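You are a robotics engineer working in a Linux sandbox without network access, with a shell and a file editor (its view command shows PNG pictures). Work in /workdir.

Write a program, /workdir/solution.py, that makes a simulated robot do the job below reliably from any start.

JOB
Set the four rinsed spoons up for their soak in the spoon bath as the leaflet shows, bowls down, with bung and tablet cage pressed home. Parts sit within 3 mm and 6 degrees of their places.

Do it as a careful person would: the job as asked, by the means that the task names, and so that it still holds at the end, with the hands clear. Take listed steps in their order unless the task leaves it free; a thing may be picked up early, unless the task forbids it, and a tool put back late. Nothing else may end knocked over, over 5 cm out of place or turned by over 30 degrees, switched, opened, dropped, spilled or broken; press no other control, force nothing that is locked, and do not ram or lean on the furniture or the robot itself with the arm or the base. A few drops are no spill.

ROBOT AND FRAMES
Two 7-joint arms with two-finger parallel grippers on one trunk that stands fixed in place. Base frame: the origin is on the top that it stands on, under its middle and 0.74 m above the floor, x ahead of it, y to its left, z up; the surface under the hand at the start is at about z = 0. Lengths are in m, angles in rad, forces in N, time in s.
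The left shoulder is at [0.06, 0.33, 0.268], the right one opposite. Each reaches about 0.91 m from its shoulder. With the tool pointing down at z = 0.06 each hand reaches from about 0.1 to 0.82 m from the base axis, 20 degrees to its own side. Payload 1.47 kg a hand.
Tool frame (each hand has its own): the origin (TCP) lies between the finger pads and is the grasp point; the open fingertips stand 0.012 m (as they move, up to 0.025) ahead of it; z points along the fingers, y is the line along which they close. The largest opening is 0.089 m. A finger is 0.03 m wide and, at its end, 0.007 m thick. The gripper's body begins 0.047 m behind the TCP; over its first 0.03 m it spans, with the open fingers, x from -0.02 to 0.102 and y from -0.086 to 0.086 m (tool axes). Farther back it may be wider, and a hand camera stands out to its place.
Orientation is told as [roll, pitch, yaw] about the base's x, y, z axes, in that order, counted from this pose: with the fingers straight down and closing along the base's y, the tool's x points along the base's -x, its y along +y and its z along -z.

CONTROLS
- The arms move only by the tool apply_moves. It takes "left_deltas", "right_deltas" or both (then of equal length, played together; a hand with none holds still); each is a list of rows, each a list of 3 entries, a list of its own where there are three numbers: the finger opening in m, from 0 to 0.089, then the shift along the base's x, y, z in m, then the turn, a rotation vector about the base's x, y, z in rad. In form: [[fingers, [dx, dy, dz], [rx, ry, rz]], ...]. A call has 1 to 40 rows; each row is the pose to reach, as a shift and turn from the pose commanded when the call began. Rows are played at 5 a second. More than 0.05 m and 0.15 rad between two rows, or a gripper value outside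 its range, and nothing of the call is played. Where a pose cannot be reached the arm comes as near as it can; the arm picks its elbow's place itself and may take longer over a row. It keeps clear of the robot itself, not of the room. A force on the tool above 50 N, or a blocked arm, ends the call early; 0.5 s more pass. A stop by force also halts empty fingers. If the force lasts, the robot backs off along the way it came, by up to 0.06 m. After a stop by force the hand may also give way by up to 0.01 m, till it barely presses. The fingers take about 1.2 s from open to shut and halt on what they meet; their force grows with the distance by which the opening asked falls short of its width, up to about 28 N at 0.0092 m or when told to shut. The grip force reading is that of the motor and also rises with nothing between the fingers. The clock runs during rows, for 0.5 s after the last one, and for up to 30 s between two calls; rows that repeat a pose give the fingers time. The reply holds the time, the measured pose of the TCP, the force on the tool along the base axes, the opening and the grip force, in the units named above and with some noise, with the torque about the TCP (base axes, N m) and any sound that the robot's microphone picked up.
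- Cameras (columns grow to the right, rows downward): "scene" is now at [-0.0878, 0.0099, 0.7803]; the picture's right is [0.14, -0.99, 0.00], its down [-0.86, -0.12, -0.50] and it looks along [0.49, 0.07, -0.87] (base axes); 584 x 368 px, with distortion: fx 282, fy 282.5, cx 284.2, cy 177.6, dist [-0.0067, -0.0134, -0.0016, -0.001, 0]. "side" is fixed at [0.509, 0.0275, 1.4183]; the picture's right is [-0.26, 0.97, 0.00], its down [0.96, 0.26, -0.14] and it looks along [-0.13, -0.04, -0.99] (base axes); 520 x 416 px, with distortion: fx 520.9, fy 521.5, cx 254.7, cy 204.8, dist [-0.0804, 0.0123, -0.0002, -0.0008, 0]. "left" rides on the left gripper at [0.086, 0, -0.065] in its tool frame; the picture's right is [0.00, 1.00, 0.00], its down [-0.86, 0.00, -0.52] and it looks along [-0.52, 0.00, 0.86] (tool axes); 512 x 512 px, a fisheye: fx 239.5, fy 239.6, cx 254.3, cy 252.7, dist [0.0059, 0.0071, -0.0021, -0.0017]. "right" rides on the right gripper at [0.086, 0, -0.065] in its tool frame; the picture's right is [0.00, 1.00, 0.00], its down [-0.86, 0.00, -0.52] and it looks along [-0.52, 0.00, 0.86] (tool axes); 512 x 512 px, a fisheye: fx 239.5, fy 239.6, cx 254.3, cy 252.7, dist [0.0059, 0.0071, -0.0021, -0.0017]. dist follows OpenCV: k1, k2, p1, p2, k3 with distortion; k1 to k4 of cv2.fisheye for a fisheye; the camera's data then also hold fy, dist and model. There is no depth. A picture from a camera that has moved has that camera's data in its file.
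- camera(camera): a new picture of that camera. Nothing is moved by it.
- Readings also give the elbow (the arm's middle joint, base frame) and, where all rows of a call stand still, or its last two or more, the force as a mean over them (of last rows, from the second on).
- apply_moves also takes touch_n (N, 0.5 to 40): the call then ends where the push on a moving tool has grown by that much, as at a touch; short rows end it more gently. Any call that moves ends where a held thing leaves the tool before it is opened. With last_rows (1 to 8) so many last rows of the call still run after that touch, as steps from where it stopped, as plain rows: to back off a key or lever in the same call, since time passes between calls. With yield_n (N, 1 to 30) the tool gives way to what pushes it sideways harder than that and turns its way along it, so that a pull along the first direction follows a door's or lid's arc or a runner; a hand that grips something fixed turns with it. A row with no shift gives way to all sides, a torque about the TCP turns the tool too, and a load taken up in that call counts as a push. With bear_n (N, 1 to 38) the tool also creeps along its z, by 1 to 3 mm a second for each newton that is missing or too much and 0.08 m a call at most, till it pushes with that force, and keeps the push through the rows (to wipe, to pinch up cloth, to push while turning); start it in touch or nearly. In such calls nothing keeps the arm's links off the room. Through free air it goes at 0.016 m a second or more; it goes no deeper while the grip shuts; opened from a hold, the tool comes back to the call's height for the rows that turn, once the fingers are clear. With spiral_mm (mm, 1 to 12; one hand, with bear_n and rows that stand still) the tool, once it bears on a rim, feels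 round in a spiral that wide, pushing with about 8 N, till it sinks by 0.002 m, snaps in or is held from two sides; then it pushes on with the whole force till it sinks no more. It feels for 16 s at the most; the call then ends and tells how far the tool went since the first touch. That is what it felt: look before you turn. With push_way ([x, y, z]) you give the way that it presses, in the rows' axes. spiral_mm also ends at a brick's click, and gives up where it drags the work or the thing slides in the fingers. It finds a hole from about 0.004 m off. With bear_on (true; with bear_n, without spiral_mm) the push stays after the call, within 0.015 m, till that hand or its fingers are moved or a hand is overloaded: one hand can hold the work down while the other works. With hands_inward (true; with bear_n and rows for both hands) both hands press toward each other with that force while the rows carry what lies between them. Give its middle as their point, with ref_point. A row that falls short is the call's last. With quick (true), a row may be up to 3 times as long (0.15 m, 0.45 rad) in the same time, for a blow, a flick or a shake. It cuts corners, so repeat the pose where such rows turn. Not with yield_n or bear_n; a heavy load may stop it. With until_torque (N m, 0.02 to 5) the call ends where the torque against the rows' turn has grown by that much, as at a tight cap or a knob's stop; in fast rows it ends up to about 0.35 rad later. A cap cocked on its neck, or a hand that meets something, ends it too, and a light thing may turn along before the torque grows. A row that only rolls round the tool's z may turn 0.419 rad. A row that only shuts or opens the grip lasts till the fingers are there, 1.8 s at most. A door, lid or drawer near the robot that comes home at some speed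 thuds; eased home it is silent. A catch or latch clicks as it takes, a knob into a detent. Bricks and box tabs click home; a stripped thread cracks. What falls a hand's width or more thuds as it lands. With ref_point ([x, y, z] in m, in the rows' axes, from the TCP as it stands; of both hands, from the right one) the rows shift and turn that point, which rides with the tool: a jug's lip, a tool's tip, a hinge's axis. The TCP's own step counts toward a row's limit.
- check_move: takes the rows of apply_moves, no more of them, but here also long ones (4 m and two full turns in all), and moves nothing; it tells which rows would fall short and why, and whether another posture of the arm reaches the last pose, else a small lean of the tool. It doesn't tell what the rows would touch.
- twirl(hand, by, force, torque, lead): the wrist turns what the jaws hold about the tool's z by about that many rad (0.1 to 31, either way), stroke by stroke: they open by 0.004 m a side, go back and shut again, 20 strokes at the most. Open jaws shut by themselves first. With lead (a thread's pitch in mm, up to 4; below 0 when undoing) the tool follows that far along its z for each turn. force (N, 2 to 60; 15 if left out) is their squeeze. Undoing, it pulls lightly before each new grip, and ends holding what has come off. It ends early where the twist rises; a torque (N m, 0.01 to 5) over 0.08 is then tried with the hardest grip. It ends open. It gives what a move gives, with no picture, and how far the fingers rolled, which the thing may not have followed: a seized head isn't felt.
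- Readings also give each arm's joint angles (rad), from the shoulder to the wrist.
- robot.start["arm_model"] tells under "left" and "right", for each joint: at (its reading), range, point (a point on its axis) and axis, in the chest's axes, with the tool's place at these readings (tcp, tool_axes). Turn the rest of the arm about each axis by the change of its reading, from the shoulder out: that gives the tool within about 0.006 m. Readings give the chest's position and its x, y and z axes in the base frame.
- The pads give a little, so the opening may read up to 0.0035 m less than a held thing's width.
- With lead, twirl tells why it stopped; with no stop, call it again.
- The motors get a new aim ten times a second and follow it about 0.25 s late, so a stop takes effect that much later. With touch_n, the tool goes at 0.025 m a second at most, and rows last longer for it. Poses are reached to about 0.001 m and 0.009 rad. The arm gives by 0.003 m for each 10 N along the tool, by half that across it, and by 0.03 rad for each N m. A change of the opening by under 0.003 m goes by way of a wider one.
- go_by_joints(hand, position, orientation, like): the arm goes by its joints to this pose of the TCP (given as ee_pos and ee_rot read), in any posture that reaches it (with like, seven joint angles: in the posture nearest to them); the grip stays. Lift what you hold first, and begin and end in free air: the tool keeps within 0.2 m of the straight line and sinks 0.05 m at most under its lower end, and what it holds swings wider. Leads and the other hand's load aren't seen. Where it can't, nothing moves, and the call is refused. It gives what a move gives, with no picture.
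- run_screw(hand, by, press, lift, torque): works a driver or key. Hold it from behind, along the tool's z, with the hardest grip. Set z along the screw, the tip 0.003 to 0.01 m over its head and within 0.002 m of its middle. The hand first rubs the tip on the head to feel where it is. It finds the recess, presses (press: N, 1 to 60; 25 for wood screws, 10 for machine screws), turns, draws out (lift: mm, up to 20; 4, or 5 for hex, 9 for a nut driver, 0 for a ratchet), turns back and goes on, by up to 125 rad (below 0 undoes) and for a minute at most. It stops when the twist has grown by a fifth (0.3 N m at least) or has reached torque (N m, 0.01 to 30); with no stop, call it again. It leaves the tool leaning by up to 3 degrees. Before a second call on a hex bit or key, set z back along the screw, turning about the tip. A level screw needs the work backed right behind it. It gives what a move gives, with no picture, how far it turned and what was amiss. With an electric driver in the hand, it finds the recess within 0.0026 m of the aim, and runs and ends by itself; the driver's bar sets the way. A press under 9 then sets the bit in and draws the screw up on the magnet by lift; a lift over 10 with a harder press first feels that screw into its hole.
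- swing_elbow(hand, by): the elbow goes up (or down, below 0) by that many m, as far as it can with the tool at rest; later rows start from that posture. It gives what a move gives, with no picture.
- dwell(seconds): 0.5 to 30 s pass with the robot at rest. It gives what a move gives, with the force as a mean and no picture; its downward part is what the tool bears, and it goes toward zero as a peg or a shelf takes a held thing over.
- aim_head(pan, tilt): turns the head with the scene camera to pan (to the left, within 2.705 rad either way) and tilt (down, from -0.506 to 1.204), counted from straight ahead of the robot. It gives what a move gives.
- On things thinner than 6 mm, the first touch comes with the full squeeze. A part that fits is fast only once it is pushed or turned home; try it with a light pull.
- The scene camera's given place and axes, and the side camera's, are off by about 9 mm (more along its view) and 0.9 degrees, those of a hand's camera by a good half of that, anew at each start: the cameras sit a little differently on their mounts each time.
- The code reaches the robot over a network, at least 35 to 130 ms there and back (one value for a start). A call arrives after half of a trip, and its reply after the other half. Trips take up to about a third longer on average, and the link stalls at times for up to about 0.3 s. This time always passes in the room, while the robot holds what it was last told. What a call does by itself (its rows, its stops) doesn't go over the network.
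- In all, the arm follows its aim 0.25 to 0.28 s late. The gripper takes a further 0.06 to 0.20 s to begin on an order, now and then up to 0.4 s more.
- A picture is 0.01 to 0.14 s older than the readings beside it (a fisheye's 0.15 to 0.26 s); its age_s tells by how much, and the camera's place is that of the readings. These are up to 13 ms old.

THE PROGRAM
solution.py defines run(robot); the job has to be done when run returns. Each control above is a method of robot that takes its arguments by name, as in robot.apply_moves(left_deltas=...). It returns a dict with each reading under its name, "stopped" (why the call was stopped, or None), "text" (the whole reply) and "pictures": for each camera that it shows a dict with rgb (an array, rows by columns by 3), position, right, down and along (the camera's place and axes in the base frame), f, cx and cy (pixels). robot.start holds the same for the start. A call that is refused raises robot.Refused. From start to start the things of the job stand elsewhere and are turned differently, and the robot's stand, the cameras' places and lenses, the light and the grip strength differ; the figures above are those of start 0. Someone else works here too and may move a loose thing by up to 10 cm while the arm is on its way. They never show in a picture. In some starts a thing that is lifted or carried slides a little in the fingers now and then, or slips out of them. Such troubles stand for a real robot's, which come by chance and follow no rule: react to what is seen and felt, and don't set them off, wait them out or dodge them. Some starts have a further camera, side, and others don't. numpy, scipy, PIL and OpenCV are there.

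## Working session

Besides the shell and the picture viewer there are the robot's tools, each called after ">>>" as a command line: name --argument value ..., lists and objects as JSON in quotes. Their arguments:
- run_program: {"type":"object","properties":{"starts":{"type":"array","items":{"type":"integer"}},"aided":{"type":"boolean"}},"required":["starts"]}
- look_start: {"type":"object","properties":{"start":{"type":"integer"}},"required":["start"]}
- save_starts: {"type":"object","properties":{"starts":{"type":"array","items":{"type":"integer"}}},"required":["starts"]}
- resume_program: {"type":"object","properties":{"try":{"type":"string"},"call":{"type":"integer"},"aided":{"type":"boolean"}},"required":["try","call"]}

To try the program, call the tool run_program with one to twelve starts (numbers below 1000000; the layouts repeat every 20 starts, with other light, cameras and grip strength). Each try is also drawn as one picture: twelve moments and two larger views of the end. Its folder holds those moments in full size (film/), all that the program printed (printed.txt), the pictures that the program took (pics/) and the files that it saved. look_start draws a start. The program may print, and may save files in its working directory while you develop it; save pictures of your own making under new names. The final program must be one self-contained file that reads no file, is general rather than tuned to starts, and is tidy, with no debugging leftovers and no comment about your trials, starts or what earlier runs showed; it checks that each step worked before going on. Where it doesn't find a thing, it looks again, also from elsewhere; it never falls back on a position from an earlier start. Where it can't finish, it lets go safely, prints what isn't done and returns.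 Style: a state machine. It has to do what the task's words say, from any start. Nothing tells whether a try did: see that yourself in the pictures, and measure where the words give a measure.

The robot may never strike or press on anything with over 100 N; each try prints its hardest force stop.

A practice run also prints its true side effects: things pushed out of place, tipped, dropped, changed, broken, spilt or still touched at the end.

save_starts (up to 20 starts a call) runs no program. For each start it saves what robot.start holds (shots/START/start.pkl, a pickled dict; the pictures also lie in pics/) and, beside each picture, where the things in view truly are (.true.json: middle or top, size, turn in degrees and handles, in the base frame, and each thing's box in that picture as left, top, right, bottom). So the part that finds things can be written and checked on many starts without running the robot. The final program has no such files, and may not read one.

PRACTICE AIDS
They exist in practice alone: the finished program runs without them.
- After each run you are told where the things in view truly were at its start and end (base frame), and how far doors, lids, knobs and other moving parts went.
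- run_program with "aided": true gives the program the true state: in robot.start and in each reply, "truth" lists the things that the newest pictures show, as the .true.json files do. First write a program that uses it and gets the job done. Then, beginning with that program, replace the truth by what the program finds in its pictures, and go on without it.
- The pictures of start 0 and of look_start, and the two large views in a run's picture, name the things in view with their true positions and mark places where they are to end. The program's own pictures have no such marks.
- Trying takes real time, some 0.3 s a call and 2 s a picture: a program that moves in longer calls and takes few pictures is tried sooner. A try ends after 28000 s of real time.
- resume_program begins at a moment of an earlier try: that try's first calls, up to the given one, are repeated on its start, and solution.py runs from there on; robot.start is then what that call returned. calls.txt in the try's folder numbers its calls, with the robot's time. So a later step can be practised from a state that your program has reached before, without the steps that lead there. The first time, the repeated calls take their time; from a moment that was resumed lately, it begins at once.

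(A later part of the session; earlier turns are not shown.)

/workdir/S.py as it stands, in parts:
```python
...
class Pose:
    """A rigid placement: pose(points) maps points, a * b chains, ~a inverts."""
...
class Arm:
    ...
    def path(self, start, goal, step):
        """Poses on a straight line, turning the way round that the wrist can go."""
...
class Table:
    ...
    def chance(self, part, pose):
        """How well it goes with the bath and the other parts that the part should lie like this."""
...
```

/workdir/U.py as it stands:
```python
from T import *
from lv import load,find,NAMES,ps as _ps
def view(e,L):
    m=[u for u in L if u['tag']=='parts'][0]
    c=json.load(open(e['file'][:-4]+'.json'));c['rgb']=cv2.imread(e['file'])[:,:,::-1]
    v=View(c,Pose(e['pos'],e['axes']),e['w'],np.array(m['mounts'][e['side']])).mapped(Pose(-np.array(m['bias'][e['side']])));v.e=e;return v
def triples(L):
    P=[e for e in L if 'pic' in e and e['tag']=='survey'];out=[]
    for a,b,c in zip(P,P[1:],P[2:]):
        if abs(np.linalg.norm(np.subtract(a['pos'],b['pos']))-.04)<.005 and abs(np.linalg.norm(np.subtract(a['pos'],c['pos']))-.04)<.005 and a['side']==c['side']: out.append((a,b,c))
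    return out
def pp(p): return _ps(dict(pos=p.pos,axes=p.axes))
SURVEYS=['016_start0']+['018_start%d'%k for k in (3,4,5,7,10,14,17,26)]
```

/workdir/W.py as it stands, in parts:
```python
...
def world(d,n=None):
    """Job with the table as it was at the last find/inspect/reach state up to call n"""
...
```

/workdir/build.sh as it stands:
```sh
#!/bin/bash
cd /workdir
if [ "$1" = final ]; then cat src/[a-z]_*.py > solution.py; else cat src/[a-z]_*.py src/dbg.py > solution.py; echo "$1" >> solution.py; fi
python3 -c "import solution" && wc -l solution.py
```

```bash
cd /workdir; sed -n 260,500p src/h_job.py
```

```text
        self.grasp, arm, views = grasp, self.use(grasp.arm), [] if part.level else list(self.views)
        arm.grip = grasp.opening
        part.failed.append((arm, part.pose * grasp.hold))
        if not self.travel(arm, (part.pose * grasp.hold).back(STANDBY)):
            return self.choose
        for back in (STANDBY, 0.05):
            if back < STANDBY and not arm.move((part.pose * self.grasp.hold).back(back), 0.005, touch_n=5):
                return self.retreat
            views.append(arm.look())
            pose, score = refine(part, part.pose, views, LEVEL if part.level else LOOSE, table.screens(part))
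            if score < 0.22 * part.trust(part.pose):
                return self.withdraw
            self.grasp, part.pose = followed(self.grasp, part, pose, table.floor(pose)), pose
        return self.slide if part.slid else self.grip

    def slide(self):
        """Presses the shut fingertips on a part that lies too cramped to be gripped, and draws it into the open."""
        arm, tool = self.arm, self.part.pose * self.grasp.hold
        if arm.move(tool.back(0.012), 0.006, touch_n=3):
            arm.move(tool.back(-6 * MM), 0.0015, touch_n=2)
        if not (arm.reply["stopped"] and arm.at(tool, 4 * MM)):
            return self.withdraw
        arm.move(arm.aim + self.grasp.drag, 0.004, bear_n=4)
        arm.move(backed(arm.aim, 0.14), 0.015)
        self.part.failed = []
        self.unsure |= self.table.in_bath(tool)
        return self.find

    def grip(self):
        """Takes the part between the fingers."""
        part = self.part
        if not self.enclose(self.grasp):
            return self.withdraw if self.arm.reply["stopped"] and self.table.gap(part, self.grasp) > 3 * MM else self.retreat
        self.held = self.take_hold(self.grasp)
        if not self.held:
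            return self.withdraw
        # Only flat on the table is it plain which way up a fallen spoon lies.
        doubtful = part.shape is SPOON and part.gripped and self.grasp.upright and not (part.level and part.pose.pos[2] < 5 * MM)
        part.failed, part.doubts, part.gripped = part.failed[:-1], [], True
        if doubtful or not self.grasp.sure or part is not self.table.waiting()[0]:
            return self.put_back
        return self.carry if self.grasp.upright else self.offer

    def retreat(self):
        """Draws the empty fingers back from a grasp for which there proved to be no room."""
        self.unsure |= self.table.in_bath(self.part.pose)
        self.arm.move(backed(self.arm.aim, 0.14), 0.015)
        return self.choose

    def withdraw(self):
        """Draws back from a part that does not lie as it seemed."""
        self.retreat()
        self.part.doubts.append(self.part.pose)
        return self.find

    def offer(self):
        """Holds a fallen part out so that the other hand can take it the right way up."""
        part, table, giver, taker = self.part, self.table, self.arm, self.other(self.arm)
        giving, obstacles = replace(self.grasp, hold=~self.held), table.obstacles(part)
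        options = [(cost, replace(grasp, arm=taker)) for cost, grasp in first(takings(part, giving), 12)]
        self.lift()
        if not (options and self.holding() and giver.rise() and giver.straighten() and taker.straighten()):
            taker.park()
            return self.put_back
        for _, self.taking in first(cheapest(options, lambda grasp: table.seating_cost(part, grasp)), 3):
            taker.grip = self.taking.opening
            for _, pose in first(meetings(part, giving, self.taking, obstacles), 12):
                taken = pose * self.taking.hold
                way = [taken.back(STANDBY) + ASIDE * taker.outward * Y, taken.back(STANDBY), taken]
                if self.holding() and taker.can_follow(way) and giver.follow([pose * giving.hold], 0.025):
                    if self.holding() and taker.can_follow(way) and taker.follow(way[:2]):
                        return self.take_over
                    taker.straighten()
                    giver.straighten()
        taker.park()
        return self.put_back

    def take_over(self):
        """The other hand measures the offered part and takes it; the empty hand makes way."""
        part, giving, taker = self.part, self.grasp, self.taking.arm
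        closing = np.abs(self.held.axes[1])
        views = [self.arm.look()]
        part.pose = self.arm.tool * self.held
        for back in (STANDBY, 0.05):
            taker.move((part.pose * self.taking.hold).back(back), 0.005, touch_n=5)
            views.append(taker.look())
            pose, score = refine(part, part.pose, views, np.r_[(4 - 3 * closing) * MM, 0.015 + 0.06 * closing], reaches=(12, 7, 4, 2.5, 1.5))
            part.pose = pose if score > 0.2 else part.pose
        held, empty = self.take_hold(self.taking) if self.holding() and self.enclose(self.taking) else None, self.taking
        if held:
            self.grasp, self.held, empty = self.taking, held, giving
        empty.arm.fingers(empty.opening)
        empty.arm.move(empty.arm.aim.back(0.08), 0.01)
        empty.arm.park(ASIDE)
        if self.holding():
            self.arm.straighten()
        return self.carry if held and self.holding() and part.shape is not CAGE else self.put_back

    def carry(self):
        """Lifts the part and brings it over its seat."""
        arm, hold = self.arm, ~self.held
        self.part.tries += 1
        self.lift()
        for _, seat in first(self.table.seats(self.part, replace(self.grasp, hold=hold)), 4):
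            self.seat = ~self.table.bath * seat
            if self.holding() and arm.can_reach(seat * hold) and self.travel(arm, self.over_seat(HOVER)):
                return self.align if self.part.tries < MOST_TRIES else self.put_back
        return self.put_back

    def align(self):
        """Measures the bath, and the part in the fingers, from two heights."""
        arm, part, views = self.arm, self.part, []
        for height in (HOVER, part.hover + 8 * MM):
            if not arm.at(self.over_seat(height)):
                arm.move(self.over_seat(height), 0.015, rest=1)
            views.append(arm.look())
            if not self.holding():
                return self.dropped
            seen = self.table.track_bath(views[-1:], self.table.screens(part) + [(part.shape, arm.tool * self.held)])
            if not seen and height == HOVER:
                return self.put_back
            if not arm.at(self.over_seat(height), 0.02, 0.3):
                return self.carry
        self.held = held_pose(part, self.held, views)
        return self.feel if part.spans_bath else self.insert

    def feel(self):
        """Feels for the wall with one end of a comb or the bar, then dips that end into its slot and levels the part."""
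        arm, seat = self.arm, self.table.bath * self.seat
        end = (1 if (~self.held).pos[0] > 0 else -1) * (-1) ** self.part.misses
        beside = -np.sign(self.seat.pos[1]) * 0.025 * self.table.bath.axes[:, 1]

        def dipped(gap, height=0.044, tilt=0.1):
            corner = Pose([end * (HALF_BATH - gap * MM), 0, height - seat.pos[2]], turn(end * tilt * Y))
            return seat * corner * Pose(-end * HALF_LENGTH * X) * ~self.held

        if not (arm.move(dipped(12, 0.062) + beside, rest=1) and arm.move(dipped(12) + beside, 0.003, touch_n=3)):
            return self.missed
        if arm.move(dipped(-10) + beside, 0.001, touch_n=2):
            return self.missed
        self.held = self.held * Pose((dipped(0.8).pos - arm.tool.pos) @ seat.axes * X)
        arm.play([dipped(4) + beside, dipped(4, 0.062) + beside, dipped(2.5, 0.062), dipped(2.5, 0.062)])
        stages = [(dipped(2, 0.04), 0.0025), (dipped(0.5, 0.04, 0.055), 0.0012), (dipped(1, 0.04, 0), 0.0012)]
        return self.insert if all(arm.move(goal, step, touch_n=5) for goal, step in stages) else self.missed

    def insert(self):
        """Lowers the part into its seat, and presses it home if it is one that snaps in."""
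        arm, part = self.arm, self.part
        aside = heading(tool_yaw(arm.aim.axes)) * SEARCH[part.misses % len(SEARCH)] * MM * part.round
        goal, heard = self.table.bath * self.seat * ~self.held + aside, ""
        if not part.spans_bath:
            arm.move(self.over_seat(part.hover) + aside, rest=1)
        for _ in range(5):
            before = arm.tool.pos[2]
            arm.move(goal + 3 * MM * Z, 0.003, touch_n=4)
            heard += str(arm.reply.get("heard"))
            rubs = before - arm.tool.pos[2] > 1.5 * MM and part.hover - 9 * MM > (arm.tool * self.held).pos[2]
            if not (arm.reply["stopped"] and rubs and self.holding()):
                break
        if arm.at(goal, 9 * MM) and "snap" not in heard:
            arm.move(goal + -7 * MM * Z, 0.0012, touch_n=14 if part.snaps else 3)
            heard += str(arm.reply.get("heard"))
        home = "snap" in heard if part.snaps else arm.tool.pos[2] - goal.pos[2] < (2.5 if part.round else 3.5 if part.spans_bath else 8) * MM
        return self.release if home and self.holding() else self.missed

    def missed(self):
        """The part caught on something: tries again, and after a few tries grips it anew."""
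        self.part.misses += 1
        patience = 2 if self.part.spans_bath else len(SEARCH)
        return self.carry if self.holding() and self.part.misses % patience else self.put_back

    def release(self):
        """Lets go of the seated part and checks it by sight."""
        part, table, arm = self.part, self.table, self.arm
        self.let_go(self.grasp.width + RELEASE_GAP)
        arm.grip = 0.06
        arm.move(arm.aim + 0.02 * Z)
        views = [arm.look()]
        table.track_bath(views, table.screens(None))
        table.check(part, views)
        self.unsure = part.seated and len(table.waiting()) < 2
        return self.choose

    def inspect(self):
        """Looks whether the parts that lie loose in their seats are still there."""
        table, self.unsure = self.table, False
        tablet, cage, bar = (next(part for part in table.parts if part.shape is shape) for shape in (TABLET, CAGE, BAR))
        loose = [part for part in table.parts if part.seated and (part.shape is SPOON or part is tablet and not cage.seated)]
        views = self.look_down(table.bath.pos) if loose else []
        if views and table.track_bath(views, table.screens(None)):
            for part in loose:
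                table.check(part, views)
            bar.seated &= not table.waiting()
        return self.choose

    def put_back(self):
        """Sets the held part down, to grip it anew."""
        if not (self.holding() and self.set_down()):
            if self.holding():
                raise GiveUp(f"no room to set the {self.part.name} down")
            return self.dropped
        if self.part.misses and self.grasp.upright:
            self.part.doubts.append(self.part.pose)
        return self.find

    def dropped(self):
        """The part has left the fingers: notes where, and looks for it."""
        self.part.pose, self.held, self.unsure = self.arm.tool * self.held, None, True
        return self.find

    def stop(self):
        """Lets go safely of whatever is still held."""
        if self.holding() and not self.set_down() and self.holding():
            self.arm.move(self.arm.aim + -self.arm.aim.pos[2] * Z, 0.004, touch_n=3)
            self.let_go(self.grasp.opening)
        return self.finish

    def finish(self):
        """Takes both hands clear and tells how things stand."""
        waiting = ", ".join(part.name for part in self.table.waiting())
        print(f"Not in place: {waiting}." if waiting else "Done: all parts are in the bath.")
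        for arm in self.arms:
            arm.park()


def run(robot):
    Job(robot).run()
```

```bash
cd /workdir; ./build.sh; cat t_refind.py; cat W.py; cat q.py; nproc; free -g
```

```text
1847 solution.py
"""replay the searches of logged find states with the present code"""
from W import *
import S
def replay(run,only=None,a=0,b=1e9,rounds=99,verbose=False):
    dd=find(run);L=load(dd)
    for i,e in enumerate(L):
        if not(e['tag']=='state' and e['state']=='find' and a<=e['n']<=b and (not only or only in e['name'])): continue
        j,T,_=world(run,e['n']);part=j.part;part.pose=Pose(**e['pose']);pics=[];k=0;found=None
        end=next(m for m in range(i+1,len(L)) if L[m]['tag']=='state')
        nxt=[u for u in L[end:end+400] if u['tag']=='state'][:12];names=[u['state'] for u in nxt]
        g=next((m for m,s in enumerate(names) if s in('withdraw','retreat','find','offer','carry','put_back','slide')),None)
        truth=Pose(**nxt[g-1]['pose']) if g and names[g] in('offer','carry','put_back','slide') and nxt[g-1]['name']==e['name'] and nxt[g-1]['state'] in('grip','reach') else None
        old=[];new=[]
        for u in L[i:end]:
            if 'pic' in u: pics.append(u)
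            if u['tag']=='judged' and k<rounds:
                V=[view(p,L) for p in pics[-u['views']:]]
                if u['views']<=3:
                    place=np.mean([v.camera.pos for v in V],0)*[1,1,0];last=part.pose.pos
                    place=min([last,*SEARCH_PLACES],key=lambda p:np.linalg.norm((p-place)[:2])-(.1 if p is last and k<2 else 0))
                    found=r=T.sightings(part,Chart(V,place-.2,place+.2),V);k+=1
                else: r=T.judged(part,found[:10],V)
                def d(q,p):
                    t='' if not truth else '*' if np.linalg.norm(p(part.shape.middle)-truth(part.shape.middle))<.012 and p.axes[:,2]@truth.axes[:,2]>.85 else 'x'
                    return f"{q:.2f}{t}"+(f" {pp(p)}" if verbose else '')
                old.append(d(u['found'][0][0],Pose(**u['found'][0][1])) if u['found'] else '-');new.append(' | '.join(d(s.quality,s.pose) for s in r[:3 if verbose else 1]))
        print(run,e['name'],e['n'],names[g] if g else None,*(['old',*old,'new',*new] if not verbose else ['\n   '+n for n in new]),flush=True)
if __name__=='__main__':
    for run in sys.argv[1:]: replay(run,rounds=3)
from U import *
from fake import Fake
def world(d,n=None):
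    """Job with the table as it was at the last find/inspect/reach state up to call n"""
    dd=find(d);L=load(dd);m=[u for u in L if u['tag']=='parts'][0]
    j=Job(Fake('data/012_start4',int(d.split('start')[1])%20));T=j.table
    z=np.load(dd+'/clutter.npz');T.clutter=z['clutter'].astype(float);T.fixtures=z['fixtures'].astype(float);T.bath=Pose(**m['bath'])
    for p in T.parts:
        q=m['poses'][p.name];p.origin=p.pose=q and Pose(**q)
    T.overview=[view(t[0],L) for t in triples(L)]
    S=[e for e in L if e['tag']=='state' and 'poses' in e and n is not None and e['n']<=n]
    if S:
        e=S[-1];T.bath=Pose(**e['bath'])
        for p in T.parts:
            q=e['poses'][p.name];p.pose=q and Pose(**q);p.seated=p.name in e['seated']
            if p.name==e['name']: j.part=p;p.level=e['level']
    return j,T,L
from lv import *
import re,io,contextlib
for a in sys.argv[1:]:
    b=io.StringIO()
    with contextlib.redirect_stdout(b): brief(load(find(a)))
    print('#',a)
    for l in b.getvalue().split('\n'):
        if not l or l.startswith('None@0: survey') and len(l)<16: continue
        m=re.fullmatch(r'.*@\d+: reach\(\w p-?0.0 x-?\d+ g\d+\) \S+ \S+ grip carry align\[([^]]*)\] (?:feel )?insert( <snap>)? release (\S+)( finish)?',l)
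        if m and np.abs(np.array(m[1].split(),float)).max()<2 and float(m[3])>.3: continue
        print(l[:520])
2
               total        used        free      shared  buff/cache   available
Mem:               3           0           3           0           0           3
Swap:              0           0           0
```

```bash
cd /workdir; cat > t_chance.py <<'EOF'
"""chance of the poses that led to a good grip, and of the first sightings"""
from W import *
import glob,os
for dd in sorted(glob.glob('data/02[56]_*')+glob.glob('data/030_*')):
    run=os.path.basename(dd)
    try: j,T,L=world(run)
    except Exception as e: print(run,'x',e); continue
    out=[]
    fx=T.fixtures
    for p in T.parts:
        if p.pose:
            c=T.chance(p,p.pose)
            if c<0.999: out.append(f"{p.name}:{c:.2f}")
    S_=[e for e in L if e['tag']=='state']
    for a,b in zip(S_,S_[1:]):
        if a['state']=='grip' and b['state'] in('carry','offer','put_back'):
            j,T2,_=j,T,None
            e=[u for u in S_ if 'poses' in u and u['n']<=a['n']][-1]
            T.bath=Pose(**e['bath'])
            for p in T.parts:
                q=e['poses'][p.name];p.pose=q and Pose(**q);p.seated=p.name in e['seated']
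            p=[p for p in T.parts if p.name==a['name']][0]
            c=T.chance(p,Pose(**a['pose']))
            if c<0.999: out.append(f"@{a['n']} {p.name}:{c:.2f}")
    print(run,*out,flush=True)
EOF
time python3 t_chance.py
```

```text
025_start36
025_start42 @517 weight bar:1.00
025_start46
025_start60
025_start61
025_start63
026_start64 @440 weight bar:0.98
026_start65 @756 weight bar:0.97
026_start67 weight bar:1.00
026_start68
026_start69
026_start70 @452 weight bar:0.99
026_start71
026_start72 weight bar:1.00 @440 weight bar:0.99
026_start73
026_start74
026_start75 weight bar:1.00
026_start77
030_start78
030_start79
030_start80
030_start82 weight bar:1.00 @946 weight bar:1.00
030_start85 @2117 weight bar:0.97
030_start87 weight bar:0.99 @1124 weight bar:0.98 @1230 weight bar:0.00
030_start93 @838 weight bar:0.96
030_start97
real	0m5.118s
user	0m4.891s
sys	0m0.151s
```

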